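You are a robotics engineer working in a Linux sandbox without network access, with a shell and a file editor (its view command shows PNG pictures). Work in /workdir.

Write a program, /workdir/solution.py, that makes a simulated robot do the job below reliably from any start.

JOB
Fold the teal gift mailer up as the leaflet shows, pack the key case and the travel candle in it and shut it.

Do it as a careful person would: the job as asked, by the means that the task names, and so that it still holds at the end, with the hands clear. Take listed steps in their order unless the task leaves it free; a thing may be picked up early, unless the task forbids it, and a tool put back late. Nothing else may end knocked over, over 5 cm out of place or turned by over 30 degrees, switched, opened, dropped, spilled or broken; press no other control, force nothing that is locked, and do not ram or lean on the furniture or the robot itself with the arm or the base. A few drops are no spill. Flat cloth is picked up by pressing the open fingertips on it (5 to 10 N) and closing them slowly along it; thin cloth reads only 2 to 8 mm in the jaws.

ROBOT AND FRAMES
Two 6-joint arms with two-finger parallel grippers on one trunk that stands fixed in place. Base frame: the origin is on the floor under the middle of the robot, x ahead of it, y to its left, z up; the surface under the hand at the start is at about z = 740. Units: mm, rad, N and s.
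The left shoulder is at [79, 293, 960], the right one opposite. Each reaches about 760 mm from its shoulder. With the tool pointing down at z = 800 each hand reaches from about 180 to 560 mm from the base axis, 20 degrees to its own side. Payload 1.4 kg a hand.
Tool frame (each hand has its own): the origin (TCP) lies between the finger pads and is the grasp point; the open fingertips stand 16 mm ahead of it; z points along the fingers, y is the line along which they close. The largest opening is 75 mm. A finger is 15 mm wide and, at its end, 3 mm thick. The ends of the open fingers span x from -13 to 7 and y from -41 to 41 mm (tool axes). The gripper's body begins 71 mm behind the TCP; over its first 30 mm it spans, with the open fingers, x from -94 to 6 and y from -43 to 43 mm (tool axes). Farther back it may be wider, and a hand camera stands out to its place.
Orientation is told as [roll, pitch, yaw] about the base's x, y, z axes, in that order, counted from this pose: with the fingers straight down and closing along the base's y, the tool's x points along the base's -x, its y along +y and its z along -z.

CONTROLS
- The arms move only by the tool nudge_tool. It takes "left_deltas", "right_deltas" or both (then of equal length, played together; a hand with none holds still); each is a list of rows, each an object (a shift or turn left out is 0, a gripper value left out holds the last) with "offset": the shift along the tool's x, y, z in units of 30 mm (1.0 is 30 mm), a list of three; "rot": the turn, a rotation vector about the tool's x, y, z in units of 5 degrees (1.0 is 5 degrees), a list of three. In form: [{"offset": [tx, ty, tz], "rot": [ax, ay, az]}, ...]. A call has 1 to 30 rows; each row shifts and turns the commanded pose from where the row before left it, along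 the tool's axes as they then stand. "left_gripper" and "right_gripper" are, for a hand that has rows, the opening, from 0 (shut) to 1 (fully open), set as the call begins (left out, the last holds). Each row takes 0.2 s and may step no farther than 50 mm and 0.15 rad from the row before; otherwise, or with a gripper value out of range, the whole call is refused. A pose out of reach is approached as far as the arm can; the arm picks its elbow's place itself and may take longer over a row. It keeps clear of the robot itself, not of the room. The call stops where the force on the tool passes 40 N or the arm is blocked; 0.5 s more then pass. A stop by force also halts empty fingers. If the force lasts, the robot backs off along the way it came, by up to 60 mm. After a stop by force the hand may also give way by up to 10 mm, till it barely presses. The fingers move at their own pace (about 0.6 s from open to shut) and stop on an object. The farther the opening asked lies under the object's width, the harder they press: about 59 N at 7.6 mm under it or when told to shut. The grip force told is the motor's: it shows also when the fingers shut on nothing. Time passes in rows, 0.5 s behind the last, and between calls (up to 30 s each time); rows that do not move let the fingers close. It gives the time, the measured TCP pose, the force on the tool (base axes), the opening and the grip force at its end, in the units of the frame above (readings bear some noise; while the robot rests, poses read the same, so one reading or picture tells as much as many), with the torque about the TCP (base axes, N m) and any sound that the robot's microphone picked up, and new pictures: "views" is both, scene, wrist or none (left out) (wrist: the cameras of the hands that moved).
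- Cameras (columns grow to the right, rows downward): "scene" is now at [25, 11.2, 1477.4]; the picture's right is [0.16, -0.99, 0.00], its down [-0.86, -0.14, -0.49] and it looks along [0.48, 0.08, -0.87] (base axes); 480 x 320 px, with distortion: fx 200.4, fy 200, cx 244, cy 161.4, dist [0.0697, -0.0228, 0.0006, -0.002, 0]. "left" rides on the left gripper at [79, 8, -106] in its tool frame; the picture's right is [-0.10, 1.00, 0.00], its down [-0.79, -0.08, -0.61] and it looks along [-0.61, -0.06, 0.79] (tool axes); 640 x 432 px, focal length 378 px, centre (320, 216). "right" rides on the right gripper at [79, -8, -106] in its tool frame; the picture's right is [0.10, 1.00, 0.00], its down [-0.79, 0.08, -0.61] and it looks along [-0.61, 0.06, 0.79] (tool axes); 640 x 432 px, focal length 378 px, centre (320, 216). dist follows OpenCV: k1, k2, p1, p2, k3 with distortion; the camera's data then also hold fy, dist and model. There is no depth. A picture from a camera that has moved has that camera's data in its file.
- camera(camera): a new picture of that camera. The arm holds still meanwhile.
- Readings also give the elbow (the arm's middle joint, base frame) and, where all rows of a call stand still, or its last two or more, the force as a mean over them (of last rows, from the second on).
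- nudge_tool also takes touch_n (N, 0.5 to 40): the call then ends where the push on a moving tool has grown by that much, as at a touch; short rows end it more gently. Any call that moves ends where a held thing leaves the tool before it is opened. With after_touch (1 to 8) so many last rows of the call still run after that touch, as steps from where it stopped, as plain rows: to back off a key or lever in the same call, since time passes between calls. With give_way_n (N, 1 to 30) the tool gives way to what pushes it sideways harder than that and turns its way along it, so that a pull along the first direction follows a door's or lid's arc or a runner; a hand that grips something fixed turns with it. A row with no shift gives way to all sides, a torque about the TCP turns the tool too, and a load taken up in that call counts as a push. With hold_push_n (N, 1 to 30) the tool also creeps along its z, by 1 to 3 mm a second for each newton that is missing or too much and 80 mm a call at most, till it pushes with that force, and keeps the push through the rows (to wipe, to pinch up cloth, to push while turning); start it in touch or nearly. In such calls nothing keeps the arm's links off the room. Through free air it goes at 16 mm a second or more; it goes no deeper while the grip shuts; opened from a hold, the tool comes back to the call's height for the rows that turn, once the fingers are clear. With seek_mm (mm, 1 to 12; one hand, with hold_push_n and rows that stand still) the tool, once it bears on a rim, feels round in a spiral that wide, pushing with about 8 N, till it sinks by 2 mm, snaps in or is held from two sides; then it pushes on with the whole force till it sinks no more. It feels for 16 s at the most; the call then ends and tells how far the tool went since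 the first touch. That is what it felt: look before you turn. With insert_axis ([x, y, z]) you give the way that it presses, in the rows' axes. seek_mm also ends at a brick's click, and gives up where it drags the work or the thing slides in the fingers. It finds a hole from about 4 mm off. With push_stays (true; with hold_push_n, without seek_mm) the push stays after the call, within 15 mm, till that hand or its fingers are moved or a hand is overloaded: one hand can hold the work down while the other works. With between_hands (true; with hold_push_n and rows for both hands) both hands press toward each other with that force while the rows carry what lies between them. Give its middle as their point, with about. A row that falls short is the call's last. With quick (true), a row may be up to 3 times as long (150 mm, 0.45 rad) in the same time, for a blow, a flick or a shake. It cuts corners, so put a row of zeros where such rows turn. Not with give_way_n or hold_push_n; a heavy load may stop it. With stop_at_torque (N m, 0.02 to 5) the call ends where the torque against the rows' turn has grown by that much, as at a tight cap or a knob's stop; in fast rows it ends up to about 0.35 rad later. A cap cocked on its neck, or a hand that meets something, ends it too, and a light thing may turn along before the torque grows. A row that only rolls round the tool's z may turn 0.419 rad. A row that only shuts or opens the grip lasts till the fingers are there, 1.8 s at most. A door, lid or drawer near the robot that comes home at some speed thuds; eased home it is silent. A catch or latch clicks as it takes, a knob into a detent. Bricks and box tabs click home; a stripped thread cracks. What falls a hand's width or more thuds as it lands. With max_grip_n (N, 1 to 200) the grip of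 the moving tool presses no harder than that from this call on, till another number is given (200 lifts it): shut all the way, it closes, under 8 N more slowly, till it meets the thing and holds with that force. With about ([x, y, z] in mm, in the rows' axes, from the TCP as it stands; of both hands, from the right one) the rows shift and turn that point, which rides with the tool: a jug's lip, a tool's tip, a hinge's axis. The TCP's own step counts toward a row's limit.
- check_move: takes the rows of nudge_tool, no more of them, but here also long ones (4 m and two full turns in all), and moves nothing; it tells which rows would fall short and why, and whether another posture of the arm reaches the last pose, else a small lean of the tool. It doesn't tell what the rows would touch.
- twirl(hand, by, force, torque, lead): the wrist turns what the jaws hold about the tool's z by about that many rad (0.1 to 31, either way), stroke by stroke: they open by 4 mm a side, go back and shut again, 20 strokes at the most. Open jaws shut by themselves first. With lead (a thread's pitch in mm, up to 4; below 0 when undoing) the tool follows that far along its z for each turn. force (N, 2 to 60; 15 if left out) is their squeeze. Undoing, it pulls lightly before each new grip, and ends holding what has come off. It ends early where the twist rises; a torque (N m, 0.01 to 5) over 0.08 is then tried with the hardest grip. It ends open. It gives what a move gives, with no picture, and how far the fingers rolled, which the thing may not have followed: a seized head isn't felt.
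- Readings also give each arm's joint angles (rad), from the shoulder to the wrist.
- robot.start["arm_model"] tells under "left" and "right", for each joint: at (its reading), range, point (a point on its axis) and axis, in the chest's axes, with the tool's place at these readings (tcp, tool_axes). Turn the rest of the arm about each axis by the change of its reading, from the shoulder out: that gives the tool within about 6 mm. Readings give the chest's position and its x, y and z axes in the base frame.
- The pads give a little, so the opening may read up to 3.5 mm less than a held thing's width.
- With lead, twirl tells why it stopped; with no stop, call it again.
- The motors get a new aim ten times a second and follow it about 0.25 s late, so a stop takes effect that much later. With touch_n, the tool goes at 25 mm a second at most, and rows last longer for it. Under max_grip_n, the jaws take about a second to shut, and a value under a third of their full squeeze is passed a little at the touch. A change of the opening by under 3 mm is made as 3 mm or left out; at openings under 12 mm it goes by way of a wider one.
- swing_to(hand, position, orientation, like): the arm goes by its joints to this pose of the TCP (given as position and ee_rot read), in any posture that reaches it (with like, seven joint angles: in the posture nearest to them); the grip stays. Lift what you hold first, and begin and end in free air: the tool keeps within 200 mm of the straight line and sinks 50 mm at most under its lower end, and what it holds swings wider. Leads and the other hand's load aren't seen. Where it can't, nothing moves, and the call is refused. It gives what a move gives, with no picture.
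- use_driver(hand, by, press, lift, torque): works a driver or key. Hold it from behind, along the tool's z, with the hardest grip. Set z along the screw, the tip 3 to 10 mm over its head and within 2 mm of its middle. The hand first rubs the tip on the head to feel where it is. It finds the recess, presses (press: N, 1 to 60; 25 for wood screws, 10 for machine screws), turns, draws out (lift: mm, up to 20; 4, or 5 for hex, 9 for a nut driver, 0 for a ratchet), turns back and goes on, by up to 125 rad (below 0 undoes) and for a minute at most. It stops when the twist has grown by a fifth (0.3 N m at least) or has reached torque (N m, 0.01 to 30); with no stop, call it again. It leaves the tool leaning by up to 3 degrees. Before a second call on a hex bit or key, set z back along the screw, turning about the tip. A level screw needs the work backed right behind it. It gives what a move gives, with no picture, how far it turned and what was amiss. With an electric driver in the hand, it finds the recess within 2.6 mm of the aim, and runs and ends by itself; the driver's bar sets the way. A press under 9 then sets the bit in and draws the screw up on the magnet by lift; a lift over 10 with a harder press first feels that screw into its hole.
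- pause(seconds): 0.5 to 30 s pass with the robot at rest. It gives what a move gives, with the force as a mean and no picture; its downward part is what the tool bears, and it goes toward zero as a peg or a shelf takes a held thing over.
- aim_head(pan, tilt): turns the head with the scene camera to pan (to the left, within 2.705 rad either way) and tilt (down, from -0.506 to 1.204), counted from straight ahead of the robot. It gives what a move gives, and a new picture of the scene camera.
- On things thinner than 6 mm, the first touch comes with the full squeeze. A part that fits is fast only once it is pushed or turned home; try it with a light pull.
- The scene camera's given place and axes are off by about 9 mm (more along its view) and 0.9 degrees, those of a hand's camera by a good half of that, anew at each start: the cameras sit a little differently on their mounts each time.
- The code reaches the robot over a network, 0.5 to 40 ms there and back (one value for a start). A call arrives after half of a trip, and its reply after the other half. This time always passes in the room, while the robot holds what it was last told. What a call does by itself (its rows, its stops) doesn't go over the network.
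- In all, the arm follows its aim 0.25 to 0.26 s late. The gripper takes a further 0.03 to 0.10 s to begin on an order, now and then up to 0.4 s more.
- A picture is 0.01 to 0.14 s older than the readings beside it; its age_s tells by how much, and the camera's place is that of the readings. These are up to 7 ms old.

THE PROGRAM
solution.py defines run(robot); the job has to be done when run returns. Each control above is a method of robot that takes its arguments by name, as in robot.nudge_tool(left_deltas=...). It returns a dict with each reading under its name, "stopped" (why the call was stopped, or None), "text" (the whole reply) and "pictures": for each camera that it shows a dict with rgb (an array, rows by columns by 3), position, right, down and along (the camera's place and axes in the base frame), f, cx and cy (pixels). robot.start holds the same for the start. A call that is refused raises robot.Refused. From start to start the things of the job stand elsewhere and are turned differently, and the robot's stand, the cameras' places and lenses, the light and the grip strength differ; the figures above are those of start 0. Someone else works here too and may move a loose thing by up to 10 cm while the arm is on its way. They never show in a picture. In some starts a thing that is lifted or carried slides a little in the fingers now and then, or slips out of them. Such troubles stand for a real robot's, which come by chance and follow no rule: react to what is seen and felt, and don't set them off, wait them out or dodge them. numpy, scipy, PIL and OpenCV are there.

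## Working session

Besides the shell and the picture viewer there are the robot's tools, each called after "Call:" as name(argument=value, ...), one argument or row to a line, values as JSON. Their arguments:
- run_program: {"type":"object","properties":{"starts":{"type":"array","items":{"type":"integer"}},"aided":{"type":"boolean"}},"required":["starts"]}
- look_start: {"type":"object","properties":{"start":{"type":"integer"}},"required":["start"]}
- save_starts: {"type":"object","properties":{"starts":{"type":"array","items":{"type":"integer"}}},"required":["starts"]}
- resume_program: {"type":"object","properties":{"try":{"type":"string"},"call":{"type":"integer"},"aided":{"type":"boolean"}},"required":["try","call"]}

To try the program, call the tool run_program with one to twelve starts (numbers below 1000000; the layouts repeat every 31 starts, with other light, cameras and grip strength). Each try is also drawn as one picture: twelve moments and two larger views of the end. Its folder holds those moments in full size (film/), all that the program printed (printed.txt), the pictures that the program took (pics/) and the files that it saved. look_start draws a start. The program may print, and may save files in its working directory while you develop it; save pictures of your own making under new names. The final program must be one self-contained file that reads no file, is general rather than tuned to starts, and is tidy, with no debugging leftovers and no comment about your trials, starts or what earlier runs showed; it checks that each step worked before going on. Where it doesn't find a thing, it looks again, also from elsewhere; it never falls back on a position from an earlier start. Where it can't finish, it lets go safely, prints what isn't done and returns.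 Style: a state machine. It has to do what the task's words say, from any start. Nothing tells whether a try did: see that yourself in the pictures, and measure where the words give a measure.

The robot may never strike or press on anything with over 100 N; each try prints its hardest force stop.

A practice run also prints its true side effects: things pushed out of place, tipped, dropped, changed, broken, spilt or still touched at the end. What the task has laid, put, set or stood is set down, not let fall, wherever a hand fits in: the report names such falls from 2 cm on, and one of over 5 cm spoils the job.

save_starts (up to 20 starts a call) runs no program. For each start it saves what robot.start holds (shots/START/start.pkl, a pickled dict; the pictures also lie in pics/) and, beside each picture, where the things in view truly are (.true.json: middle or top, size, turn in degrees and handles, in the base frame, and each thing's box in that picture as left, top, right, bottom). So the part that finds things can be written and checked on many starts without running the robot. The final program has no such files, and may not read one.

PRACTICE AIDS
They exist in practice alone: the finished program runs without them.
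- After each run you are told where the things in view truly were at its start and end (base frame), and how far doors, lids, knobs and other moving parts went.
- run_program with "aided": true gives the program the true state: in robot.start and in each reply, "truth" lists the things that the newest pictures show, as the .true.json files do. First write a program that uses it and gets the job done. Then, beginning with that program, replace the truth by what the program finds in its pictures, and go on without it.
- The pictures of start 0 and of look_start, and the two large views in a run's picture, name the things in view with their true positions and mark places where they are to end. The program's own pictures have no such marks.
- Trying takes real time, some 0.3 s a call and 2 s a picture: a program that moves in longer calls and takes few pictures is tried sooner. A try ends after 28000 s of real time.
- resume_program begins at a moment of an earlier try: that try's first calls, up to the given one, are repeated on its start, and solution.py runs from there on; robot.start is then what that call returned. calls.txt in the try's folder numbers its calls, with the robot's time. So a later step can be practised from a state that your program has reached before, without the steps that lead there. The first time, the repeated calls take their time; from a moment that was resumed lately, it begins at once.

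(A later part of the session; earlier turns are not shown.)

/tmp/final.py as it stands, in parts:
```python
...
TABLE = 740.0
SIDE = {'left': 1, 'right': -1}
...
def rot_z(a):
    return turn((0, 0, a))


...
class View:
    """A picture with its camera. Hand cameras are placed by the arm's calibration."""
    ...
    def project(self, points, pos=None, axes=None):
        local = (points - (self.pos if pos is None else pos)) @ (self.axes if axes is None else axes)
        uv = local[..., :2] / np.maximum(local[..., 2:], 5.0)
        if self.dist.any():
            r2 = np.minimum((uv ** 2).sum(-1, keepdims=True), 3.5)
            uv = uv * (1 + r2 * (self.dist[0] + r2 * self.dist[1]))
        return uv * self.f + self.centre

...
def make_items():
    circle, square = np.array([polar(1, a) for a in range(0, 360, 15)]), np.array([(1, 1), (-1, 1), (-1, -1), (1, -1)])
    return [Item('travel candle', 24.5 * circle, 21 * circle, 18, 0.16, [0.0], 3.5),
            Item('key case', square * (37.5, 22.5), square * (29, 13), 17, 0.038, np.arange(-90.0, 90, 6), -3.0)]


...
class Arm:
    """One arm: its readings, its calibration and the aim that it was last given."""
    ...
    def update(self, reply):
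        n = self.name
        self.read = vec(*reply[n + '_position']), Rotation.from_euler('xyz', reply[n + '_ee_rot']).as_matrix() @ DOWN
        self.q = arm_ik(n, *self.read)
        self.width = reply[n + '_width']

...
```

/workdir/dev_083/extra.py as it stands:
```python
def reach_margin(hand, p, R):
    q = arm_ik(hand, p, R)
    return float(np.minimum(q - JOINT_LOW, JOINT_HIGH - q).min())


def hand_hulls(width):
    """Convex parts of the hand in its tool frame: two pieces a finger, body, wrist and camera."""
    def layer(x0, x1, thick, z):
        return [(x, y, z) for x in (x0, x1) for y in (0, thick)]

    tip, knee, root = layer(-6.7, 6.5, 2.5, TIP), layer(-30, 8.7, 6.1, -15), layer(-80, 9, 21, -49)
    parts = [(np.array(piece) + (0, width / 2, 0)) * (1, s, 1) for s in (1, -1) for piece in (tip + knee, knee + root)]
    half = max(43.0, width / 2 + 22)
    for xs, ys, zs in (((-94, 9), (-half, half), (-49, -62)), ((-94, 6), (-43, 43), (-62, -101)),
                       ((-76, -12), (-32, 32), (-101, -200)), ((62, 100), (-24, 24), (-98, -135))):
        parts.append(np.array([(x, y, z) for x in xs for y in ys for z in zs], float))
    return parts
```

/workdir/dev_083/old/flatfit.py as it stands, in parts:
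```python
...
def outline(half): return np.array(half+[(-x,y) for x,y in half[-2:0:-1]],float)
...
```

Call:
run_program(
  starts=[35,36,37,38,41,44,46,47,48,49,54,60],
  aided=true,
)

```text
start 35: the program ran to its end; ended at 719 s after 375 calls; force stops 0; side effects: none; picture: runs/083_start35/film.png
truly, at the start (base frame, mm): teal gift mailer middle [466.0, -114.0, 741.0], turned -114.0 degrees; key case middle [356.0, 83.0, 748.0], turned 35.0 degrees; teal gift mailer inside top [470.0, -116.0, 743.0], turned -114.0 degrees; travel candle middle [307.0, -342.0, 749.0], turned -115.0 degrees; teal gift mailer right front ear middle [350.0, -180.0, 741.0], turned to -0.0 degrees (shut 90.0, open 0.0); teal gift mailer right wall top middle [405.0, -252.0, 741.0], turned to -0.0 degrees (shut 90.0, open 0.0); teal gift mailer right inner wall middle [392.0, -281.0, 741.0], turned to -0.0 degrees (shut 90.0, open 0.0); teal gift mailer right outer wall middle [418.0, -222.0, 741.0], turned to -0.0 degrees (shut 90.0, open 0.0); teal gift mailer front wall middle [392.0, -81.0, 741.0], turned to 0.0 degrees (shut 90.0, open 0.0); teal gift mailer left front ear middle [437.0, 16.0, 741.0], turned to -0.0 degrees (shut 90.0, open 0.0); teal gift mailer right back ear middle [495.0, -245.0, 741.0], turned to 0.0 degrees (shut 90.0, open 0.0); teal gift mailer back wall middle [540.0, -147.0, 741.0], turned to -0.0 degrees (shut 90.0, open 0.0); teal gift mailer left outer wall middle [514.0, -6.0, 741.0], turned to -0.0 degrees (shut 90.0, open 0.0); teal gift mailer left wall top middle [527.0, 24.0, 741.0], turned to -0.0 degrees (shut 90.0, open 0.0); teal gift mailer right lid wing middle [573.0, -269.0, 741.0], turned to 0.0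 degrees (shut 90.0, open 0.0); teal gift mailer left inner wall middle [540.0, 53.0, 741.0], turned to -0.0 degrees (shut 90.0, open 0.0)
truly, at the end (base frame, mm): key case middle [402.0, 6.0, 751.0], turned 0.0 degrees; teal gift mailer right wall top middle [402.0, -108.0, 800.0], turned to 93.0 degrees (shut 90.0, open 0.0); teal gift mailer right outer wall middle [402.0, -111.0, 771.0], turned to 89.5 degrees (shut 90.0, open 0.0); teal gift mailer right inner wall middle [402.0, -104.0, 771.0], turned to 86.3 degrees (shut 90.0, open 0.0)
truly, parts that move: teal gift mailer right front ear turns from 90 (shut) to 0 (open) degrees: -0 at the start, -4.4 to 147.3 on the way, 89.4 at the end; teal gift mailer right wall top turns from 90 (shut) to 0 (open) degrees: -0 at the start, -0 to 95.1 on the way, 93 at the end; teal gift mailer right inner wall turns from 90 (shut) to 0 (open) degrees: -0 at the start, -0 to 108.1 on the way, 86.3 at the end; teal gift mailer right outer wall turns from 90 (shut) to 0 (open) degrees: -0 at the start, -0 to 90.4 on the way, 89.5 at the end; teal gift mailer front wall turns from 90 (shut) to 0 (open) degrees: 0 at the start, 0 to 136.9 on the way, 89.2 at the end; teal gift mailer left front ear turns from 90 (shut) to 0 (open) degrees: -0 at the start, -4.4 to 152.3 on the way, 89.4 at the end; teal gift mailer right back ear turns from 90 (shut) to 0 (open) degrees: 0 at the start, -2.6 to 141.5 on the way, 89.4 at the end; teal gift mailer back wall turns from 90 (shut) to 0 (open) degrees: -0 at the start, -0 to 136.4 on the way, 91.2 at the end
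laying the blank straight: stopped in row 13 (right hand): the arm was blocked (hand on something outside); the commanded pose is now the measured one
The mailer is folded, packed and shut.

start 36: the program ran to its end; ended at 751 s after 407 calls; force stops 0; side effects: none; picture: runs/083_start36/film.png
truly, at the start (base frame, mm): teal gift mailer middle [488.0, -92.0, 741.0], turned 20.0 degrees; key case middle [609.0, 182.0, 748.0], turned -150.0 degrees; teal gift mailer inside top [486.0, -88.0, 743.0], turned 20.0 degrees; travel candle middle [504.0, -325.0, 749.0], turned 161.0 degrees; teal gift mailer tuck flap middle [408.0, 130.0, 741.0], turned to -0.0 degrees (shut 90.0, open 0.0); teal gift mailer left front ear middle [413.0, -203.0, 741.0], turned to -0.0 degrees (shut 90.0, open 0.0)
truly, at the end (base frame, mm): key case middle [393.0, 1.0, 751.0], turned 179.0 degrees; teal gift mailer right wall top middle [391.0, -114.0, 800.0], turned to 92.8 degrees (shut 90.0, open 0.0); teal gift mailer right outer wall middle [391.0, -118.0, 771.0], turned to 89.5 degrees (shut 90.0, open 0.0)
truly, parts that move: teal gift mailer tuck flap turns from 90 (shut) to 0 (open) degrees: -0 at the start, -0 to 126.8 on the way, 88.2 at the end; teal gift mailer left front ear turns from 90 (shut) to 0 (open) degrees: -0 at the start, -8 to 155.2 on the way, 89.4 at the end; teal gift mailer left inner wall turns from 90 (shut) to 0 (open) degrees: -0 at the start, -0 to 110.7 on the way, 85.3 at the end; teal gift mailer left wall top turns from 90 (shut) to 0 (open) degrees: -0 at the start, -0 to 99.4 on the way, 94 at the end; teal gift mailer left outer wall turns from 90 (shut) to 0 (open) degrees: -0 at the start, -0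 to 90.4 on the way, 89.5 at the end; teal gift mailer front wall turns from 90 (shut) to 0 (open) degrees: 0 at the start, 0 to 138.7 on the way, 89.2 at the end; teal gift mailer lid turns from 90 (shut) to 0 (open) degrees: -0 at the start, -8.5 to 91.4 on the way, 91.4 at the end; teal gift mailer left back ear turns from 90 (shut) to 0 (open) degrees: 0 at the start, -1.1 to 145.5 on the way, 89.5 at the end
packing the candle and the key case: stopped in row 5 (right hand): the held thing left the tool; the commanded pose is now the measured one
The mailer is folded, packed and shut.

start 37: the program ran to its end; ended at 709 s after 363 calls; force stops 0; side effects: none; picture: runs/083_start37/film.png
truly, at the start (base frame, mm): teal gift mailer middle [460.0, 110.0, 741.0], turned -117.0 degrees; key case middle [345.0, 346.0, 748.0], turned 177.0 degrees; teal gift mailer inside top [464.0, 108.0, 743.0], turned -117.0 degrees; travel candle middle [593.0, -232.0, 749.0], turned -9.0 degrees; teal gift mailer left front ear middle [439.0, 242.0, 741.0], turned to -0.0 degrees (shut 90.0, open 0.0); teal gift mailer front wall middle [389.0, 147.0, 741.0], turned to 0.0 degrees (shut 90.0, open 0.0); teal gift mailer left outer wall middle [514.0, 215.0, 741.0], turned to -0.0 degrees (shut 90.0, open 0.0); teal gift mailer left wall top middle [529.0, 244.0, 741.0], turned to -0.0 degrees (shut 90.0, open 0.0); teal gift mailer right front ear middle [340.0, 51.0, 741.0], turned to -0.0 degrees (shut 90.0, open 0.0); teal gift mailer left inner wall middle [544.0, 272.0, 741.0], turned to -0.0 degrees (shut 90.0, open 0.0); teal gift mailer right outer wall middle [406.0, 5.0, 741.0], turned to -0.0 degrees (shut 90.0, open 0.0); teal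 gift mailer left back ear middle [580.0, 169.0, 741.0], turned to 0.0 degrees (shut 90.0, open 0.0); teal gift mailer back wall middle [532.0, 73.0, 741.0], turned to -0.0 degrees (shut 90.0, open 0.0); teal gift mailer right wall top middle [391.0, -24.0, 741.0], turned to -0.0 degrees (shut 90.0, open 0.0); teal gift mailer right back ear middle [482.0, -22.0, 741.0], turned to 0.0 degrees (shut 90.0, open 0.0); teal gift mailer right inner wall middle [376.0, -53.0, 741.0], turned to -0.0 degrees (shut 90.0, open 0.0)
truly, at the end (base frame, mm): key case middle [401.0, -1.0, 751.0], turned 178.0 degrees
truly, parts that move: teal gift mailer left front ear turns from 90 (shut) to 0 (open) degrees: -0 at the start, -5.8 to 153.1 on the way, 89.4 at the end; teal gift mailer front wall turns from 90 (shut) to 0 (open) degrees: 0 at the start, 0 to 137.6 on the way, 89.2 at the end; teal gift mailer left outer wall turns from 90 (shut) to 0 (open) degrees: -0 at the start, -0 to 90.4 on the way, 89.5 at the end; teal gift mailer left wall top turns from 90 (shut) to 0 (open) degrees: -0 at the start, -0 to 99.3 on the way, 93.8 at the end; teal gift mailer right front ear turns from 90 (shut) to 0 (open) degrees: -0 at the start, -5.8 to 149.3 on the way, 89.4 at the end; teal gift mailer left inner wall turns from 90 (shut) to 0 (open) degrees: -0 at the start, -0 to 108.4 on the way, 85.5 at the end; teal gift mailer right outer wall turns from 90 (shut) to 0 (open) degrees: -0 at the start, -0.1 to 90.5 on the way, 89.5 at the end; teal gift mailer left back ear turns from 90 (shut) to 0 (open) degrees: 0 at the start, -1.2 to 142 on the way, 89.5 at the end
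The mailer is folded, packed and shut.

start 38: the program ran to its end; ended at 700 s after 368 calls; force stops 0; side effects: none; picture: runs/083_start38/film.png
truly, at the start (base frame, mm): teal gift mailer middle [544.0, -1.0, 741.0], turned 107.0 degrees; key case middle [541.0, 363.0, 748.0], turned -64.0 degrees; teal gift mailer inside top [540.0, -2.0, 743.0], turned 107.0 degrees; travel candle middle [458.0, -224.0, 749.0], turned 131.0 degrees; teal gift mailer left lid wing middle [419.0, -142.0, 741.0], turned to 0.0 degrees (shut 90.0, open 0.0)
truly, at the end (base frame, mm): teal gift mailer middle [408.0, -20.0, 741.0], turned -90.0 degrees; key case middle [410.0, 10.0, 751.0], turned 0.0 degrees; teal gift mailer right wall top middle [408.0, -106.0, 800.0], turned to 93.1 degrees (shut 90.0, open 0.0)
truly, parts that move: teal gift mailer left lid wing turns from 90 (shut) to 0 (open) degrees: 0 at the start, -0.5 to 172 on the way, 96.3 at the end; teal gift mailer right inner wall turns from 90 (shut) to 0 (open) degrees: -0 at the start, -0 to 108.3 on the way, 86.2 at the end; teal gift mailer right wall top turns from 90 (shut) to 0 (open) degrees: -0 at the start, -0 to 93.3 on the way, 93.1 at the end; teal gift mailer left back ear turns from 90 (shut) to 0 (open) degrees: 0 at the start, -1.1 to 142.5 on the way, 89.5 at the end; teal gift mailer right outer wall turns from 90 (shut) to 0 (open) degrees: -0 at the start, -0.1 to 90.4 on the way, 89.5 at the end; teal gift mailer right back ear turns from 90 (shut) to 0 (open) degrees: 0 at the start, -5.1 to 141.2 on the way, 89.4 at the end; teal gift mailer tuck flap turns from 90 (shut) to 0 (open) degrees: -0 at the start, -0 to 127.9 on the way, 88.2 at the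 end; teal gift mailer left inner wall turns from 90 (shut) to 0 (open) degrees: -0 at the start, -0 to 106.7 on the way, 85.6 at the end
The mailer is folded, packed and shut.

start 41: the program ran to its end; ended at 729 s after 374 calls; force stops 0; side effects: none; picture: runs/083_start41/film.png
truly, at the start (base frame, mm): teal gift mailer middle [403.0, -59.0, 741.0], turned 1.0 degrees; key case middle [526.0, 300.0, 748.0], turned 78.0 degrees; teal gift mailer inside top [403.0, -55.0, 743.0], turned 1.0 degrees; travel candle middle [443.0, -235.0, 749.0], turned 97.0 degrees; teal gift mailer front wall middle [404.0, -139.0, 741.0], turned to 0.0 degrees (shut 90.0, open 0.0); teal gift mailer left front ear middle [297.0, -140.0, 741.0], turned to -0.0 degrees (shut 90.0, open 0.0); teal gift mailer left outer wall middle [285.0, -61.0, 741.0], turned to -0.0 degrees (shut 90.0, open 0.0); teal gift mailer left wall top middle [252.0, -62.0, 741.0], turned to -0.0 degrees (shut 90.0, open 0.0); teal gift mailer right front ear middle [512.0, -136.0, 741.0], turned to -0.0 degrees (shut 90.0, open 0.0); teal gift mailer left inner wall middle [220.0, -62.0, 741.0], turned to -0.0 degrees (shut 90.0, open 0.0); teal gift mailer left back ear middle [294.0, 19.0, 741.0], turned to 0.0 degrees (shut 90.0, open 0.0); teal gift mailer back wall middle [401.0, 22.0, 741.0], turned to -0.0 degrees (shut 90.0, open 0.0); teal gift mailer right outer wall middle [521.0, -57.0, 741.0], turned to -0.0 degrees (shut 90.0, open 0.0); teal gift mailer right wall top middle [554.0, -56.0, 741.0], turned to -0.0 degrees (shut 90.0, open 0.0); teal gift mailer right back ear middle [509.0, 23.0, 741.0], turned to 0.0 degrees (shut 90.0, open 0.0); teal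 gift mailer right inner wall middle [586.0, -55.0, 741.0], turned to -0.0 degrees (shut 90.0, open 0.0)
truly, at the end (base frame, mm): key case middle [408.0, 8.0, 751.0], turned -1.0 degrees; teal gift mailer right wall top middle [401.0, -105.0, 800.0], turned to 93.0 degrees (shut 90.0, open 0.0)
truly, parts that move: teal gift mailer front wall turns from 90 (shut) to 0 (open) degrees: 0 at the start, 0 to 138.6 on the way, 89.2 at the end; teal gift mailer left front ear turns from 90 (shut) to 0 (open) degrees: -0 at the start, -7.9 to 157.1 on the way, 89.4 at the end; teal gift mailer left outer wall turns from 90 (shut) to 0 (open) degrees: -0 at the start, -0 to 90.4 on the way, 89.5 at the end; teal gift mailer left wall top turns from 90 (shut) to 0 (open) degrees: -0 at the start, -0 to 99.1 on the way, 93.7 at the end; teal gift mailer right front ear turns from 90 (shut) to 0 (open) degrees: -0 at the start, -7.9 to 151.7 on the way, 89.4 at the end; teal gift mailer left inner wall turns from 90 (shut) to 0 (open) degrees: -0 at the start, -0 to 107.7 on the way, 85.6 at the end; teal gift mailer left back ear turns from 90 (shut) to 0 (open) degrees: 0 at the start, -1.1 to 148.3 on the way, 89.5 at the end; teal gift mailer back wall turns from 90 (shut) to 0 (open) degrees: -0 at the start, -0 to 137.6 on the way, 91.3 at the end
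The mailer is folded, packed and shut.

start 44: the program ran to its end; ended at 675 s after 355 calls; force stops 0; side effects: none; picture: runs/083_start44/film.png
truly, at the start (base frame, mm): teal gift mailer middle [466.0, -43.0, 741.0], turned -128.0 degrees; key case middle [292.0, 281.0, 748.0], turned 63.0 degrees; teal gift mailer inside top [469.0, -46.0, 743.0], turned -128.0 degrees; travel candle middle [449.0, -296.0, 749.0], turned -145.0 degrees; teal gift mailer front wall middle [402.0, 6.0, 741.0], turned to 0.0 degrees (shut 90.0, open 0.0); teal gift mailer left front ear middle [468.0, 91.0, 741.0], turned to -0.0 degrees (shut 90.0, open 0.0); teal gift mailer right front ear middle [337.0, -80.0, 741.0], turned to -0.0 degrees (shut 90.0, open 0.0); teal gift mailer left outer wall middle [538.0, 50.0, 741.0], turned to -0.0 degrees (shut 90.0, open 0.0); teal gift mailer left wall top middle [558.0, 77.0, 741.0], turned to -0.0 degrees (shut 90.0, open 0.0); teal gift mailer left inner wall middle [577.0, 102.0, 741.0], turned to -0.0 degrees (shut 90.0, open 0.0); teal gift mailer right outer wall middle [394.0, -137.0, 741.0], turned to -0.0 degrees (shut 90.0, open 0.0); teal gift mailer right wall top middle [374.0, -163.0, 741.0], turned to -0.0 degrees (shut 90.0, open 0.0); teal gift mailer back wall middle [530.0, -93.0, 741.0], turned to -0.0 degrees (shut 90.0, open 0.0); teal gift mailer left back ear middle [594.0, -6.0, 741.0], turned to 0.0 degrees (shut 90.0, open 0.0); teal gift mailer right inner wall middle [354.0, -188.0, 741.0], turned to -0.0 degrees (shut 90.0, open 0.0); teal gift mailer right back ear middle [463.0, -177.0, 741.0], turned to 0.0 degrees (shut 90.0, open 0.0)
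truly, at the end (base frame, mm): key case middle [403.0, 2.0, 751.0], turned 0.0 degrees; teal gift mailer right wall top middle [401.0, -111.0, 800.0], turned to 92.4 degrees (shut 90.0, open 0.0)
truly, parts that move: teal gift mailer front wall turns from 90 (shut) to 0 (open) degrees: 0 at the start, 0 to 138.8 on the way, 89.2 at the end; teal gift mailer left front ear turns from 90 (shut) to 0 (open) degrees: -0 at the start, -8.3 to 150.6 on the way, 89.4 at the end; teal gift mailer right front ear turns from 90 (shut) to 0 (open) degrees: -0 at the start, -8.3 to 152.2 on the way, 89.4 at the end; teal gift mailer left outer wall turns from 90 (shut) to 0 (open) degrees: -0 at the start, -0 to 90.4 on the way, 89.5 at the end; teal gift mailer left wall top turns from 90 (shut) to 0 (open) degrees: -0 at the start, -0 to 99.2 on the way, 93.3 at the end; teal gift mailer left inner wall turns from 90 (shut) to 0 (open) degrees: -0 at the start, -0 to 108.7 on the way, 86 at the end; teal gift mailer right outer wall turns from 90 (shut) to 0 (open) degrees: -0 at the start, -0 to 90.5 on the way, 89.5 at the end; teal gift mailer right wall top turns from 90 (shut) to 0 (open) degrees: -0 at the start, -0 to 94.5 on the way, 92.4 at the end
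The mailer is folded, packed and shut.

start 46: the program ran to its end; ended at 732 s after 377 calls; force stops 0; side effects: none; picture: runs/083_start46/film.png
truly, at the start (base frame, mm): teal gift mailer middle [504.0, 80.0, 741.0], turned 3.0 degrees; key case middle [366.0, 387.0, 748.0], turned -6.0 degrees; teal gift mailer inside top [504.0, 84.0, 743.0], turned 3.0 degrees; travel candle middle [408.0, -229.0, 749.0], turned -23.0 degrees; teal gift mailer left lid wing middle [399.0, 236.0, 741.0], turned to 0.0 degrees (shut 90.0, open 0.0); teal gift mailer left back ear middle [393.0, 155.0, 741.0], turned to 0.0 degrees (shut 90.0, open 0.0); teal gift mailer left front ear middle [400.0, -4.0, 741.0], turned to -0.0 degrees (shut 90.0, open 0.0); teal gift mailer left inner wall middle [322.0, 72.0, 741.0], turned to -0.0 degrees (shut 90.0, open 0.0); teal gift mailer left wall top middle [353.0, 73.0, 741.0], turned to -0.0 degrees (shut 90.0, open 0.0); teal gift mailer left outer wall middle [386.0, 75.0, 741.0], turned to -0.0 degrees (shut 90.0, open 0.0); teal gift mailer lid middle [497.0, 240.0, 741.0], turned to -0.0 degrees (shut 90.0, open 0.0); teal gift mailer back wall middle [501.0, 161.0, 741.0], turned to -0.0 degrees (shut 90.0, open 0.0); teal gift mailer tuck flap middle [494.0, 316.0, 741.0], turned to -0.0 degrees (shut 90.0, open 0.0); teal gift mailer front wall middle [508.0, -1.0, 741.0], turned to 0.0 degrees (shut 90.0, open 0.0); teal gift mailer right lid wing middle [595.0, 245.0, 741.0], turned to 0.0 degrees (shut 90.0, open 0.0); teal gift mailer right back ear middle [608.0, 164.0, 741.0], turned to 0.0 degrees (shut 90.0, open 0.0)
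truly, at the end (base frame, mm): key case middle [402.0, 9.0, 751.0], turned 2.0 degrees; teal gift mailer right wall top middle [399.0, -105.0, 800.0], turned to 93.6 degrees (shut 90.0, open 0.0)
truly, parts that move: teal gift mailer left lid wing turns from 90 (shut) to 0 (open) degrees: 0 at the start, -0.4 to 166.2 on the way, 92.6 at the end; teal gift mailer left back ear turns from 90 (shut) to 0 (open) degrees: 0 at the start, -1.2 to 140.8 on the way, 89.5 at the end; teal gift mailer left front ear turns from 90 (shut) to 0 (open) degrees: -0 at the start, -6.4 to 153 on the way, 89.4 at the end; teal gift mailer left inner wall turns from 90 (shut) to 0 (open) degrees: -0 at the start, -0 to 109.4 on the way, 85.4 at the end; teal gift mailer left wall top turns from 90 (shut) to 0 (open) degrees: -0 at the start, -0.1 to 99.3 on the way, 93.9 at the end; teal gift mailer left outer wall turns from 90 (shut) to 0 (open) degrees: -0 at the start, -0 to 90.4 on the way, 89.5 at the end; teal gift mailer lid turns from 90 (shut) to 0 (open) degrees: -0 at the start, -6.9 to 91.4 on the way, 91.4 at the end; teal gift mailer back wall turns from 90 (shut) to 0 (open) degrees: -0 at the start, -0 to 137.5 on the way, 91.2 at the end
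The mailer is folded, packed and shut.

start 47: the program ran to its end; ended at 716 s after 392 calls; force stops 0; side effects: none; picture: runs/083_start47/film.png
truly, at the start (base frame, mm): teal gift mailer middle [434.0, 64.0, 741.0], turned -118.0 degrees; key case middle [450.0, 391.0, 748.0], turned 145.0 degrees; teal gift mailer inside top [438.0, 62.0, 743.0], turned -118.0 degrees; travel candle middle [426.0, -241.0, 749.0], turned -18.0 degrees; teal gift mailer right inner wall middle [349.0, -98.0, 741.0], turned to -0.0 degrees (shut 90.0, open 0.0); teal gift mailer right wall top middle [364.0, -70.0, 741.0], turned to -0.0 degrees (shut 90.0, open 0.0); teal gift mailer right outer wall middle [379.0, -41.0, 741.0], turned to -0.0 degrees (shut 90.0, open 0.0); teal gift mailer left front ear middle [414.0, 196.0, 741.0], turned to -0.0 degrees (shut 90.0, open 0.0); teal gift mailer right front ear middle [314.0, 6.0, 741.0], turned to -0.0 degrees (shut 90.0, open 0.0); teal gift mailer front wall middle [363.0, 101.0, 741.0], turned to 0.0 degrees (shut 90.0, open 0.0); teal gift mailer right back ear middle [455.0, -68.0, 741.0], turned to 0.0 degrees (shut 90.0, open 0.0); teal gift mailer left outer wall middle [489.0, 168.0, 741.0], turned to -0.0 degrees (shut 90.0, open 0.0); teal gift mailer left wall top middle [505.0, 197.0, 741.0], turned to -0.0 degrees (shut 90.0, open 0.0); teal gift mailer left inner wall middle [520.0, 226.0, 741.0], turned to -0.0 degrees (shut 90.0, open 0.0); teal gift mailer right lid wing middle [531.0, -98.0, 741.0], turned to 0.0 degrees (shut 90.0, open 0.0); teal gift mailer back wall middle [506.0, 26.0, 741.0], turned to -0.0 degrees (shut 90.0, open 0.0)
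truly, at the end (base frame, mm): teal gift mailer middle [404.0, -19.0, 741.0], turned -89.0 degrees; key case middle [410.0, 11.0, 751.0], turned -180.0 degrees
truly, parts that move: teal gift mailer right inner wall turns from 90 (shut) to 0 (open) degrees: -0 at the start, -0 to 108.5 on the way, 86.1 at the end; teal gift mailer right wall top turns from 90 (shut) to 0 (open) degrees: -0 at the start, -0 to 95.2 on the way, 93.2 at the end; teal gift mailer right outer wall turns from 90 (shut) to 0 (open) degrees: -0 at the start, -0 to 90.4 on the way, 89.5 at the end; teal gift mailer left front ear turns from 90 (shut) to 0 (open) degrees: -0 at the start, -9.6 to 155.2 on the way, 89.4 at the end; teal gift mailer right front ear turns from 90 (shut) to 0 (open) degrees: -0 at the start, -9.6 to 154.5 on the way, 89.4 at the end; teal gift mailer front wall turns from 90 (shut) to 0 (open) degrees: 0 at the start, 0 to 139.4 on the way, 89.2 at the end; teal gift mailer right back ear turns from 90 (shut) to 0 (open) degrees: 0 at the start, -4.8 to 146.7 on the way, 89.4 at the end; teal gift mailer left outer wall turns from 90 (shut) to 0 (open) degrees: -0 at the start, -0 to 90.5 on the way, 89.5 at the end
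packing the candle and the key case: the travel candle has been moved
packing the candle and the key case: the key case has been moved
The mailer is folded, packed and shut.

start 48: the program ran to its end; ended at 691 s after 405 calls; force stops 0; side effects: none; picture: runs/083_start48/film.png
truly, at the start (base frame, mm): teal gift mailer middle [502.0, 33.0, 741.0], turned 62.0 degrees; key case middle [428.0, 391.0, 748.0], turned -85.0 degrees; teal gift mailer inside top [498.0, 35.0, 743.0], turned 62.0 degrees; travel candle middle [310.0, -185.0, 749.0], turned 157.0 degrees; teal gift mailer left lid wing middle [314.0, 23.0, 741.0], turned to 0.0 degrees (shut 90.0, open 0.0); teal gift mailer left back ear middle [381.0, -24.0, 741.0], turned to 0.0 degrees (shut 90.0, open 0.0); teal gift mailer left inner wall middle [415.0, -128.0, 741.0], turned to -0.0 degrees (shut 90.0, open 0.0); teal gift mailer left wall top middle [430.0, -100.0, 741.0], turned to -0.0 degrees (shut 90.0, open 0.0); teal gift mailer left outer wall middle [446.0, -71.0, 741.0], turned to -0.0 degrees (shut 90.0, open 0.0); teal gift mailer lid middle [361.0, 109.0, 741.0], turned to -0.0 degrees (shut 90.0, open 0.0); teal gift mailer back wall middle [430.0, 71.0, 741.0], turned to -0.0 degrees (shut 90.0, open 0.0); teal gift mailer tuck flap middle [294.0, 145.0, 741.0], turned to -0.0 degrees (shut 90.0, open 0.0); teal gift mailer left front ear middle [521.0, -100.0, 741.0], turned to -0.0 degrees (shut 90.0, open 0.0); teal gift mailer right lid wing middle [407.0, 196.0, 741.0], turned to 0.0 degrees (shut 90.0, open 0.0); teal gift mailer front wall middle [573.0, -6.0, 741.0], turned to 0.0 degrees (shut 90.0, open 0.0); teal gift mailer right back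 ear middle [483.0, 165.0, 741.0], turned to 0.0 degrees (shut 90.0, open 0.0)
truly, at the end (base frame, mm): teal gift mailer middle [426.0, -4.0, 741.0], turned -91.0 degrees; key case middle [428.0, 391.0, 748.0], turned -85.0 degrees; teal gift mailer inside top [430.0, -4.0, 743.0], turned -91.0 degrees; travel candle middle [422.0, -32.0, 752.0], turned -172.0 degrees
truly, parts that move: teal gift mailer left lid wing turns from 90 (shut) to 0 (open) degrees: 0 at the start, -0.8 to 0.4 on the way, -0.1 at the end; teal gift mailer left back ear turns from 90 (shut) to 0 (open) degrees: 0 at the start, -1.1 to 144.2 on the way, 89.4 at the end; teal gift mailer left inner wall turns from 90 (shut) to 0 (open) degrees: -0 at the start, -0 to 109.3 on the way, 85.8 at the end; teal gift mailer left wall top turns from 90 (shut) to 0 (open) degrees: -0 at the start, -0.1 to 99.4 on the way, 93.5 at the end; teal gift mailer left outer wall turns from 90 (shut) to 0 (open) degrees: -0 at the start, -0 to 90.5 on the way, 89.5 at the end; teal gift mailer lid turns from 90 (shut) to 0 (open) degrees: -0 at the start, -0.6 to 13.9 on the way, 1.3 at the end; teal gift mailer back wall turns from 90 (shut) to 0 (open) degrees: -0 at the start, -0 to 137.9 on the way, 89.6 at the end; teal gift mailer tuck flap turns from 90 (shut) to 0 (open) degrees: -0 at the start, -0 to 1.7 on the way, 1.3 at the end
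packing the candle and the key case: the travel candle has been moved
packing the candle and the key case: the key case has been moved
packing the candle and the key case: the key case has been moved
packing the candle and the key case: the key case has been moved
packing the candle and the key case: the key case has been moved
packing the candle and the key case: the key case has been moved
packing the candle and the key case: the key case has been moved
packing the candle and the key case: the key case has been moved
packing the candle and the key case: the key case has been moved
packing the candle and the key case: the key case has been moved
packing the candle and the key case: the key case has been moved
Not done: packing the candle and the key case; folding the lid's left wing; folding the lid's right wing; folding the tuck flap; shutting the lid

start 49: the program ran to its end; ended at 719 s after 378 calls; force stops 0; side effects: none; picture: runs/083_start49/film.png
truly, at the start (base frame, mm): teal gift mailer middle [317.0, 106.0, 741.0], turned -118.0 degrees; key case middle [341.0, 361.0, 748.0], turned -126.0 degrees; teal gift mailer inside top [320.0, 105.0, 743.0], turned -118.0 degrees; travel candle middle [477.0, -266.0, 749.0], turned 118.0 degrees; teal gift mailer left front ear middle [296.0, 239.0, 741.0], turned to -0.0 degrees (shut 90.0, open 0.0); teal gift mailer left wall top middle [387.0, 240.0, 741.0], turned to -0.0 degrees (shut 90.0, open 0.0); teal gift mailer left inner wall middle [402.0, 268.0, 741.0], turned to -0.0 degrees (shut 90.0, open 0.0); teal gift mailer left outer wall middle [372.0, 211.0, 741.0], turned to -0.0 degrees (shut 90.0, open 0.0); teal gift mailer right inner wall middle [232.0, -55.0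, 741.0], turned to -0.0 degrees (shut 90.0, open 0.0); teal gift mailer left back ear middle [437.0, 165.0, 741.0], turned to 0.0 degrees (shut 90.0, open 0.0); teal gift mailer right wall top middle [247.0, -27.0, 741.0], turned to -0.0 degrees (shut 90.0, open 0.0); teal gift mailer front wall middle [245.0, 144.0, 741.0], turned to 0.0 degrees (shut 90.0, open 0.0); teal gift mailer right outer wall middle [262.0, 2.0, 741.0], turned to -0.0 degrees (shut 90.0, open 0.0); teal gift mailer right back ear middle [337.0, -26.0, 741.0], turned to 0.0 degrees (shut 90.0, open 0.0); teal gift mailer right lid wing middle [413.0, -55.0, 741.0], turned to 0.0 degrees (shut 90.0, open 0.0); teal gift mailer right front ear middle [196.0, 48.0, 741.0], turned to -0.0 degrees (shut 90.0, open 0.0)
truly, at the end (base frame, mm): key case middle [416.0, 3.0, 751.0], turned 180.0 degrees; teal gift mailer right wall top middle [410.0, -111.0, 800.0], turned to 93.0 degrees (shut 90.0, open 0.0)
truly, parts that move: teal gift mailer left front ear turns from 90 (shut) to 0 (open) degrees: -0 at the start, -7 to 152.7 on the way, 89.4 at the end; teal gift mailer left wall top turns from 90 (shut) to 0 (open) degrees: -0 at the start, -0.1 to 99.2 on the way, 93.9 at the end; teal gift mailer left inner wall turns from 90 (shut) to 0 (open) degrees: -0 at the start, -0 to 109.1 on the way, 85.4 at the end; teal gift mailer left outer wall turns from 90 (shut) to 0 (open) degrees: -0 at the start, -0 to 90.4 on the way, 89.5 at the end; teal gift mailer right inner wall turns from 90 (shut) to 0 (open) degrees: -0 at the start, -0 to 108.5 on the way, 86.2 at the end; teal gift mailer left back ear turns from 90 (shut) to 0 (open) degrees: 0 at the start, -1.1 to 143.1 on the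 way, 89.5 at the end; teal gift mailer right wall top turns from 90 (shut) to 0 (open) degrees: -0 at the start, -0.3 to 93.3 on the way, 93 at the end; teal gift mailer front wall turns from 90 (shut) to 0 (open) degrees: 0 at the start, 0 to 138.2 on the way, 89.2 at the end
packing the candle and the key case: stopped in row 5 (right hand): the held thing left the tool; the commanded pose is now the measured one
The mailer is folded, packed and shut.

start 54: the program ran to its end; ended at 737 s after 379 calls; force stops 0; side effects: none; picture: runs/083_start54/film.png
truly, at the start (base frame, mm): teal gift mailer middle [513.0, -48.0, 741.0], turned 49.0 degrees; key case middle [422.0, 293.0, 748.0], turned -88.0 degrees; teal gift mailer inside top [510.0, -46.0, 743.0], turned 49.0 degrees; travel candle middle [692.0, -271.0, 749.0], turned 175.0 degrees; teal gift mailer tuck flap middle [335.0, 107.0, 741.0], turned to -0.0 degrees (shut 90.0, open 0.0); teal gift mailer lid middle [392.0, 57.0, 741.0], turned to -0.0 degrees (shut 90.0, open 0.0); teal gift mailer right lid wing middle [457.0, 131.0, 741.0], turned to 0.0 degrees (shut 90.0, open 0.0); teal gift mailer left lid wing middle [327.0, -17.0, 741.0], turned to 0.0 degrees (shut 90.0, open 0.0); teal gift mailer back wall middle [452.0, 5.0, 741.0], turned to -0.0 degrees (shut 90.0, open 0.0); teal gift mailer right back ear middle [524.0, 85.0, 741.0], turned to 0.0 degrees (shut 90.0, open 0.0); teal gift mailer left back ear middle [382.0, -77.0, 741.0], turned to 0.0 degrees (shut 90.0, open 0.0); teal gift mailer right outer wall middle [591.0, 40.0, 741.0], turned to -0.0 degrees (shut 90.0, open 0.0); teal gift mailer left outer wall middle [435.0, -137.0, 741.0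], turned to -0.0 degrees (shut 90.0, open 0.0); teal gift mailer right wall top middle [612.0, 65.0, 741.0], turned to -0.0 degrees (shut 90.0, open 0.0); teal gift mailer left wall top middle [413.0, -162.0, 741.0], turned to -0.0 degrees (shut 90.0, open 0.0); teal gift mailer right inner wall middle [633.0, 89.0, 741.0], turned to -0.0 degrees (shut 90.0, open 0.0)
truly, at the end (base frame, mm): teal gift mailer middle [409.0, -27.0, 741.0], turned -91.0 degrees; key case middle [408.0, 3.0, 751.0], turned 0.0 degrees; teal gift mailer right wall top middle [407.0, -112.0, 800.0], turned to 91.4 degrees (shut 90.0, open 0.0)
truly, parts that move: teal gift mailer tuck flap turns from 90 (shut) to 0 (open) degrees: -0 at the start, -0 to 131.5 on the way, 88.2 at the end; teal gift mailer lid turns from 90 (shut) to 0 (open) degrees: -0 at the start, -6.9 to 91.4 on the way, 91.4 at the end; teal gift mailer right lid wing turns from 90 (shut) to 0 (open) degrees: 0 at the start, 0 to 172 on the way, 96.1 at the end; teal gift mailer left lid wing turns from 90 (shut) to 0 (open) degrees: 0 at the start, -0.3 to 172 on the way, 96.2 at the end; teal gift mailer back wall turns from 90 (shut) to 0 (open) degrees: -0 at the start, -0 to 137.5 on the way, 91.3 at the end; teal gift mailer right back ear turns from 90 (shut) to 0 (open) degrees: 0 at the start, -4.2 to 146.5 on the way, 89.4 at the end; teal gift mailer left back ear turns from 90 (shut) to 0 (open) degrees: 0 at the start, -1.2 to 142.4 on the way, 89.4 at the end; teal gift mailer right outer wall turns from 90 (shut) to 0 (open) degrees: -0 at the start, -0 to 90.5 on the way, 89.5 at the end
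The mailer is folded, packed and shut.

start 60: the program ran to its end; ended at 748 s after 389 calls; force stops 0; side effects: none; picture: runs/083_start60/film.png
truly, at the start (base frame, mm): teal gift mailer middle [440.0, 5.0, 741.0], turned 9.0 degrees; key case middle [272.0, 291.0, 748.0], turned 137.0 degrees; teal gift mailer inside top [440.0, 9.0, 743.0], turned 9.0 degrees; travel candle middle [431.0, -344.0, 749.0], turned -137.0 degrees; teal gift mailer left lid wing middle [318.0, 149.0, 741.0], turned to 0.0 degrees (shut 90.0, open 0.0); teal gift mailer left back ear middle [322.0, 67.0, 741.0], turned to 0.0 degrees (shut 90.0, open 0.0); teal gift mailer lid middle [416.0, 164.0, 741.0], turned to -0.0 degrees (shut 90.0, open 0.0); teal gift mailer tuck flap middle [404.0, 238.0, 741.0], turned to -0.0 degrees (shut 90.0, open 0.0); teal gift mailer back wall middle [428.0, 85.0, 741.0], turned to -0.0 degrees (shut 90.0, open 0.0); teal gift mailer left front ear middle [346.0, -90.0, 741.0], turned to -0.0 degrees (shut 90.0, open 0.0); teal gift mailer left outer wall middle [324.0, -13.0, 741.0], turned to -0.0 degrees (shut 90.0, open 0.0); teal gift mailer left wall top middle [291.0, -18.0, 741.0], turned to -0.0 degrees (shut 90.0, open 0.0); teal gift mailer left inner wall middle [259.0, -23.0, 741.0], turned to -0.0 degrees (shut 90.0, open 0.0); teal gift mailer right lid wing middle [513.0, 179.0, 741.0], turned to 0.0 degrees (shut 90.0, open 0.0); teal gift mailer front wall middle [452.0, -75.0, 741.0], turned to 0.0 degrees (shut 90.0, open 0.0); teal gift mailer right back ear middle [534.0, 100.0, 741.0], turned to 0.0 degrees (shut 90.0, open 0.0)
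truly, at the end (base frame, mm): key case middle [402.0, 14.0, 751.0], turned 179.0 degrees
truly, parts that move: teal gift mailer left lid wing turns from 90 (shut) to 0 (open) degrees: 0 at the start, -0.4 to 172 on the way, 96.5 at the end; teal gift mailer left back ear turns from 90 (shut) to 0 (open) degrees: 0 at the start, -1.2 to 144.7 on the way, 89.5 at the end; teal gift mailer lid turns from 90 (shut) to 0 (open) degrees: -0 at the start, -6.5 to 91.4 on the way, 91.4 at the end; teal gift mailer tuck flap turns from 90 (shut) to 0 (open) degrees: -0 at the start, -0 to 122.4 on the way, 88.2 at the end; teal gift mailer back wall turns from 90 (shut) to 0 (open) degrees: -0 at the start, -0 to 137.7 on the way, 91.3 at the end; teal gift mailer left front ear turns from 90 (shut) to 0 (open) degrees: -0 at the start, -7.5 to 152.8 on the way, 89.4 at the end; teal gift mailer left outer wall turns from 90 (shut) to 0 (open) degrees: -0 at the start, -0 to 90.4 on the way, 89.5 at the end; teal gift mailer left wall top turns from 90 (shut) to 0 (open) degrees: -0 at the start, -0 to 99.2 on the way, 92.3 at the end
The mailer is folded, packed and shut.
```

```bash
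cd /workdir; grep -h "close look\|last look\|FAIL" runs/083_start48/trace.txt | cut -c1-200 | head -12; echo; for s in 35 36 37 38 41 44 46 47 49 54 60; do echo -n "$s: "; grep -h "last look\|FAIL" runs/083_start$s/trace.txt | sed -E 's/^[0-9]+ [0-9]+s last look (travel )?//; s/\] (0\.[0-9]+).*\|.*(\[[^]]*\])$/] \1 T\2/' | cut -c1-90 | tr '\n' ';'; echo; done; cat dev/show.py
```

```text
27 34s close look travel candle right -30.00 30 [ 310.5 -183.6    0. ] 0.78  | [502.   32.7  61.6]  [ 310. -185.  749.  157.]
30 36s last look travel candle [ 308.7 -183.     0. ] 0.68  | [502.   32.7  61.6]  [ 310. -185.  749.  157.]
241 509s close look travel candle right 0.00 35 [ 392.4 -387.     0. ] 0.74 fr=89 ba=90 oR=90 tR=94 iR=86 feR=89 beR=89 | [425.7  -4.  -91.1]  [ 395. -389.  749. -173.]
246 514s last look travel candle [ 405.  -391.2    0. ] 0.02 fr=89 ba=90 oR=90 tR=94 iR=86 feR=89 beR=89 | [425.7  -4.  -91.1]  [ 434. -305.  749. -174.]
FAIL 246 the travel candle has been moved
256 522s close look travel candle right 0.00 35 [ 432.  -301.8    0. ] 0.74 fr=89 ba=90 tL=94 iL=86 oR=90 tR=94 iR=86 feR=89 beR=89 | [425.7  -4.  -91.1]  [ 434. -305.  749. -174.]
261 526s last look travel candle [ 435.9 -300.9    0. ] 0.62 fr=89 ba=90 tL=94 iL=86 oR=90 tR=94 iR=86 feR=89 beR=89 | [425.7  -4.  -91.1]  [ 434. -305.  749. -174.]
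283 553s close look key case left 96.00 35 [420.9 396.  -85.5] 0.77 fr=89 ba=90 tL=94 iL=86 | [425.7  -4.  -91.1]  [428. 391. 748. -85.]
285 555s last look key case [439.5 401.7 -90. ] 0.39 fr=89 ba=90 tL=94 iL=86 | [425.7  -4.  -91.1]  [428. 391. 748. -85.]
FAIL 285 the key case has been moved
295 567s close look key case left 96.00 35 [420.9 396.  -84. ] 0.77 fr=89 ba=90 tL=94 iL=86 | [425.7  -4.  -91.1]  [428. 391. 748. -85.]
297 568s last look key case [444.3 405.3 -82.5] 0.37 fr=89 ba=90 tL=94 iL=86 | [425.7  -4.  -91.1]  [428. 391. 748. -85.]

35: key case [364.8  80.4  34.5] 0.68 T[356.  83. 748.  35.];FAIL 43 stopped in row 13 (right hand): the arm was blocked (hand on something outside); t;candle [ 316.5 -340.5    0. ] 0.72 T[ 307. -342.  749. -115.];key case [404.7 369.3   0. ] 0.72 T[391. 371. 748.   0.];
36: candle [ 516.  -324.9    0. ] 0.59 T[ 504. -325.  749.  161.];key case [614.4 186.   30. ] 0.57 T[ 609.  182.  748. -150.];candle [ 408.3 -387.9    0. ] 0.70 T[ 395. -392.  749.  161.];FAIL 268 stopped in row 5 (right hand): the held thing left the tool; the commanded pose i;candle [ 417.  -320.1    0. ] 0.65 T[ 404. -324.  749.  177.];key case [413.4 372.6  -1.5] 0.64 T[396. 372. 748. 179.];
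37: candle [ 604.8 -224.7    0. ] 0.60 T[ 593. -232.  749.   -9.];candle [ 408.9 -389.4    0. ] 0.65 T[ 395. -396.  749.  -10.];key case [355.5 348.6  -1.5] 0.66 T[345. 346. 748. 177.];
38: candle [ 448.2 -226.5    0. ] 0.65 T[ 458. -224.  749.  131.];candle [ 402.3 -390.9    0. ] 0.61 T[ 410. -388.  749.  131.];key case [532.2 353.7 -64.5] 0.69 T[541. 363. 748. -64.];
41: candle [ 447.  -237.6    0. ] 0.60 T[ 443. -235.  749.   97.];candle [ 404.7 -387.     0. ] 0.66 T[ 406. -387.  749.   97.];key case [519.9 304.8  78. ] 0.81 T[526. 300. 748.  78.];
44: candle [ 449.4 -294.3    0. ] 0.63 T[ 449. -296.  749. -145.];candle [ 413.7 -388.8    0. ] 0.67 T[ 412. -394.  749. -146.];key case [290.7 280.8  64.5] 0.69 T[292. 281. 748.  63.];
46: candle [ 414.6 -232.5    0. ] 0.69 T[ 408. -229.  749.  -23.];candle [ 406.2 -390.3    0. ] 0.69 T[ 399. -389.  749.  -23.];key case [376.2 380.7   1.5] 0.59 T[366. 387. 748.  -6.];
47: candle [ 428.1 -241.8    0. ] 0.64 T[ 426. -241.  749.  -18.];candle [ 364.5 -426.6    0. ] 0.12 T[ 462. -335.  749.  -19.];FAIL 239 the travel candle has been moved;candle [ 466.2 -333.9    0. ] 0.61 T[ 462. -335.  749.  -19.];key case [463.5 376.5 -31.5] 0.59 T[450. 391. 748. 145.];FAIL 281 the key case has been moved;key case [452.7 380.7 -24. ] 0.60 T[450. 391. 748. 145.];
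49: candle [ 474.3 -265.2    0. ] 0.61 T[ 477. -266.  749.  118.];candle [ 405.9 -387.3    0. ] 0.65 T[ 408. -390.  749.  118.];FAIL 239 stopped in row 5 (right hand): the held thing left the tool; the commanded pose i;candle [ 418.2 -305.1    0. ] 0.62 T[ 420. -309.  749.  123.];key case [338.1 365.1  58.5] 0.69 T[ 341.  361.  748. -126.];
54: candle [ 690.6 -266.1    0. ] 0.69 T[ 692. -271.  749.  175.];candle [ 407.4 -389.7    0. ] 0.69 T[ 411. -396.  749.  175.];key case [412.8 286.8 -87. ] 0.79 T[427. 290. 748. -87.];
60: candle [ 439.8 -353.1    0. ] 0.70 T[ 431. -344.  749. -137.];candle [ 403.5 -387.6    0. ] 0.70 T[ 394. -382.  749. -137.];key case [278.4 286.5 -43.5] 0.71 T[272. 291. 748. 137.];key case [396.  373.5   4.5] 0.75 T[ 386.  379.  748. -180.];
import sys,glob,cv2,numpy as np,os
# usage: show.py RUN idx,idx.. [cols] [scale]   (indices into pics taken after the start; 'all')
run=sorted(glob.glob(f'runs/{sys.argv[1]}*'))[-1] if sys.argv[1]!='last' else sorted(glob.glob('runs/*'),key=lambda s:int(os.path.basename(s).split('_')[0]))[-1]
fs=sorted([f for f in glob.glob(run+'/pics/*.png') if not os.path.basename(f).startswith('000')],key=lambda f:(int(os.path.basename(f).split('_')[0]),f))
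a=sys.argv[2]
idx=range(len(fs)) if a=='all' else (range(len(fs))[slice(*[int(x) if x else None for x in a.split(':')])] if ':' in a else [int(i) for i in a.split(',')])
cols=int(sys.argv[3]) if len(sys.argv)>3 else 2;sc=float(sys.argv[4]) if len(sys.argv)>4 else 1
W,H=int(640*sc),int(432*sc);ims=[]
for i in idx:
    im=cv2.imread(fs[i])
    if 'scene' in fs[i]: pass
    im=cv2.resize(im,(W,H),interpolation=cv2.INTER_AREA if sc<1 and 'scene' not in fs[i] else cv2.INTER_CUBIC)
    im=(255*(im/255.)**0.75).astype('uint8')
    cv2.putText(im,f'{i}:'+os.path.basename(fs[i])[:-4],(3,14),0,0.5,(0,0,255),1);ims.append(im)
while len(ims)%cols:ims.append(np.zeros((H,W,3),'uint8'))
cv2.imwrite('v/a.png',np.vstack([np.hstack(ims[i:i+cols]) for i in range(0,len(ims),cols)]));print(run,len(fs))
```

```bash
cd /workdir && python3 dev/report.py 083
```

```text
35 t=-2,-28 k=0,29 tips 3.9 2.2 | lid 91.4 tuck 88.1 wings 92.4 91.6 beak 57/130 65/105 click@ 20 fails 1
36 t=2,-30 k=0,30 tips 4.6 0.4 | lid 91.4 tuck 88.2 wings 96.6 93.5 beak 58/127 69/104 click@ 17 20 fails 1
37 t=-2,-32 k=3,27 tips 3. 3.2 | lid 91.4 tuck 88.2 wings 96.2 93.7 beak 58/126 67/104 click@ 12 20 fails 0
38 t=1,-31 k=2,30 tips 2.5 1.2 | lid 91.4 tuck 88.2 wings 96.3 95.0 beak 57/128 63/106 click@ 17 20 fails 0
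41 t=-2,-28 k=6,28 tips 2.7 2.6 | lid 91.4 tuck 88.2 wings 96.4 96.4 beak 57/128 66/105 click@ 20 20 fails 0
44 t=-3,-29 k=2,28 tips 2. 0.8 | lid 91.4 tuck 88.2 wings 95.0 96.6 beak 60/125 69/104 click@ 17 17 fails 0
46 t=-3,-28 k=7,28 tips 3.4 2.6 | lid 91.4 tuck 88.1 wings 92.6 96.0 beak 61/122 64/106 click@ 20 19 fails 0
47 t=3,-28 k=7,30 tips 3.3 2.6 | lid 91.4 tuck 88.2 wings 92.8 94.6 beak 56/129 67/105 click@ 20 17 fails 2
48 t=-4,-28 k=-5,395 tips 0.6 | lid 1.3 tuck 1.3 wings -0.1 -0.2 beak click@ 20 17 fails 11
49 t=-2,-28 k=6,29 tips 1.8 3.1 | lid 91.4 tuck 88.2 wings 92.8 91.9 beak 58/125 62/106 click@ 20 20 fails 1
54 t=-2,-27 k=-2,30 tips 3. 1.5 | lid 91.4 tuck 88.2 wings 96.2 96.1 beak 58/131 66/105 click@ 14 19 fails 0
60 t=-3,-30 k=2,29 tips 2.5 3.6 | lid 91.4 tuck 88.2 wings 96.5 96.5 beak 65/120 66/105 click@ 17 20 fails 0
```

```bash
cd /workdir && cat > /tmp/ll.py <<'EOF'
import sys
exec(open('/workdir/dev/dry.py').read())
def views(run):
    L,P=pickle.load(open(f'/workdir/runs/{run}/log.pkl','rb'));out={}
    for p in P:
        e=L[p['log']]
        if p['cam']=='scene':
            v=View(p);hf=e['body']['head_fix'];v.pos,v.axes=v.pos+v.axes@hf[0],v.axes@hf[1]
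        else:
            a=Arm.__new__(Arm);a.__dict__.update(e['arms'][p['cam']]);a.name=p['cam'];a.side=SIDE[a.name];v=View(p,a)
        out[p['n']]=(v,e)
    return out
EOF
cat > /tmp/l1.py <<'EOF'
exec(open('/tmp/ll.py').read())
V=views('083_start48');it=make_items()[1];ims=[]
for n in (283,285):
    v,e=V[n];im=v.rgb[...,::-1].copy()
    for z in (0,17):
        pts=np.c_[it.outline@rot_z(-85)[:2,:2].T+(428,391),np.full(4,TABLE+z)]
        cv2.polylines(im,[np.round(v.project(pts)).astype('i4')],True,(0,0,255),1)
    ims.append(im);print(v.pos,v.axes[:,2])
cv2.imwrite('/workdir/v/a.png',np.hstack(ims))
EOF
python3 /tmp/l1.py; grep -h "calibrated\|mount" runs/083_start48/trace.txt | cut -c1-120
```

```text
[423.9 281.3 940.4] [-0.   0.7 -0.7]
[423.1 252.1 829.7] [-0.   1.  -0.3]
4 6s mount [  82.6    9.4 -113.8] True  | [502.1  32.6  61.6] 
5 6s mount [  75.2   -5.5 -104.4] True  | [502.1  32.6  61.6] 
22 30s calibrated [3, 3] [498.5  35.3  62.3] 0.66  | [502.  33.  62.] 
80 127s calibrated [5, 5] [ 479.6  -26.7 -182.3] 0.97  | [485. -30. 177.] 
```

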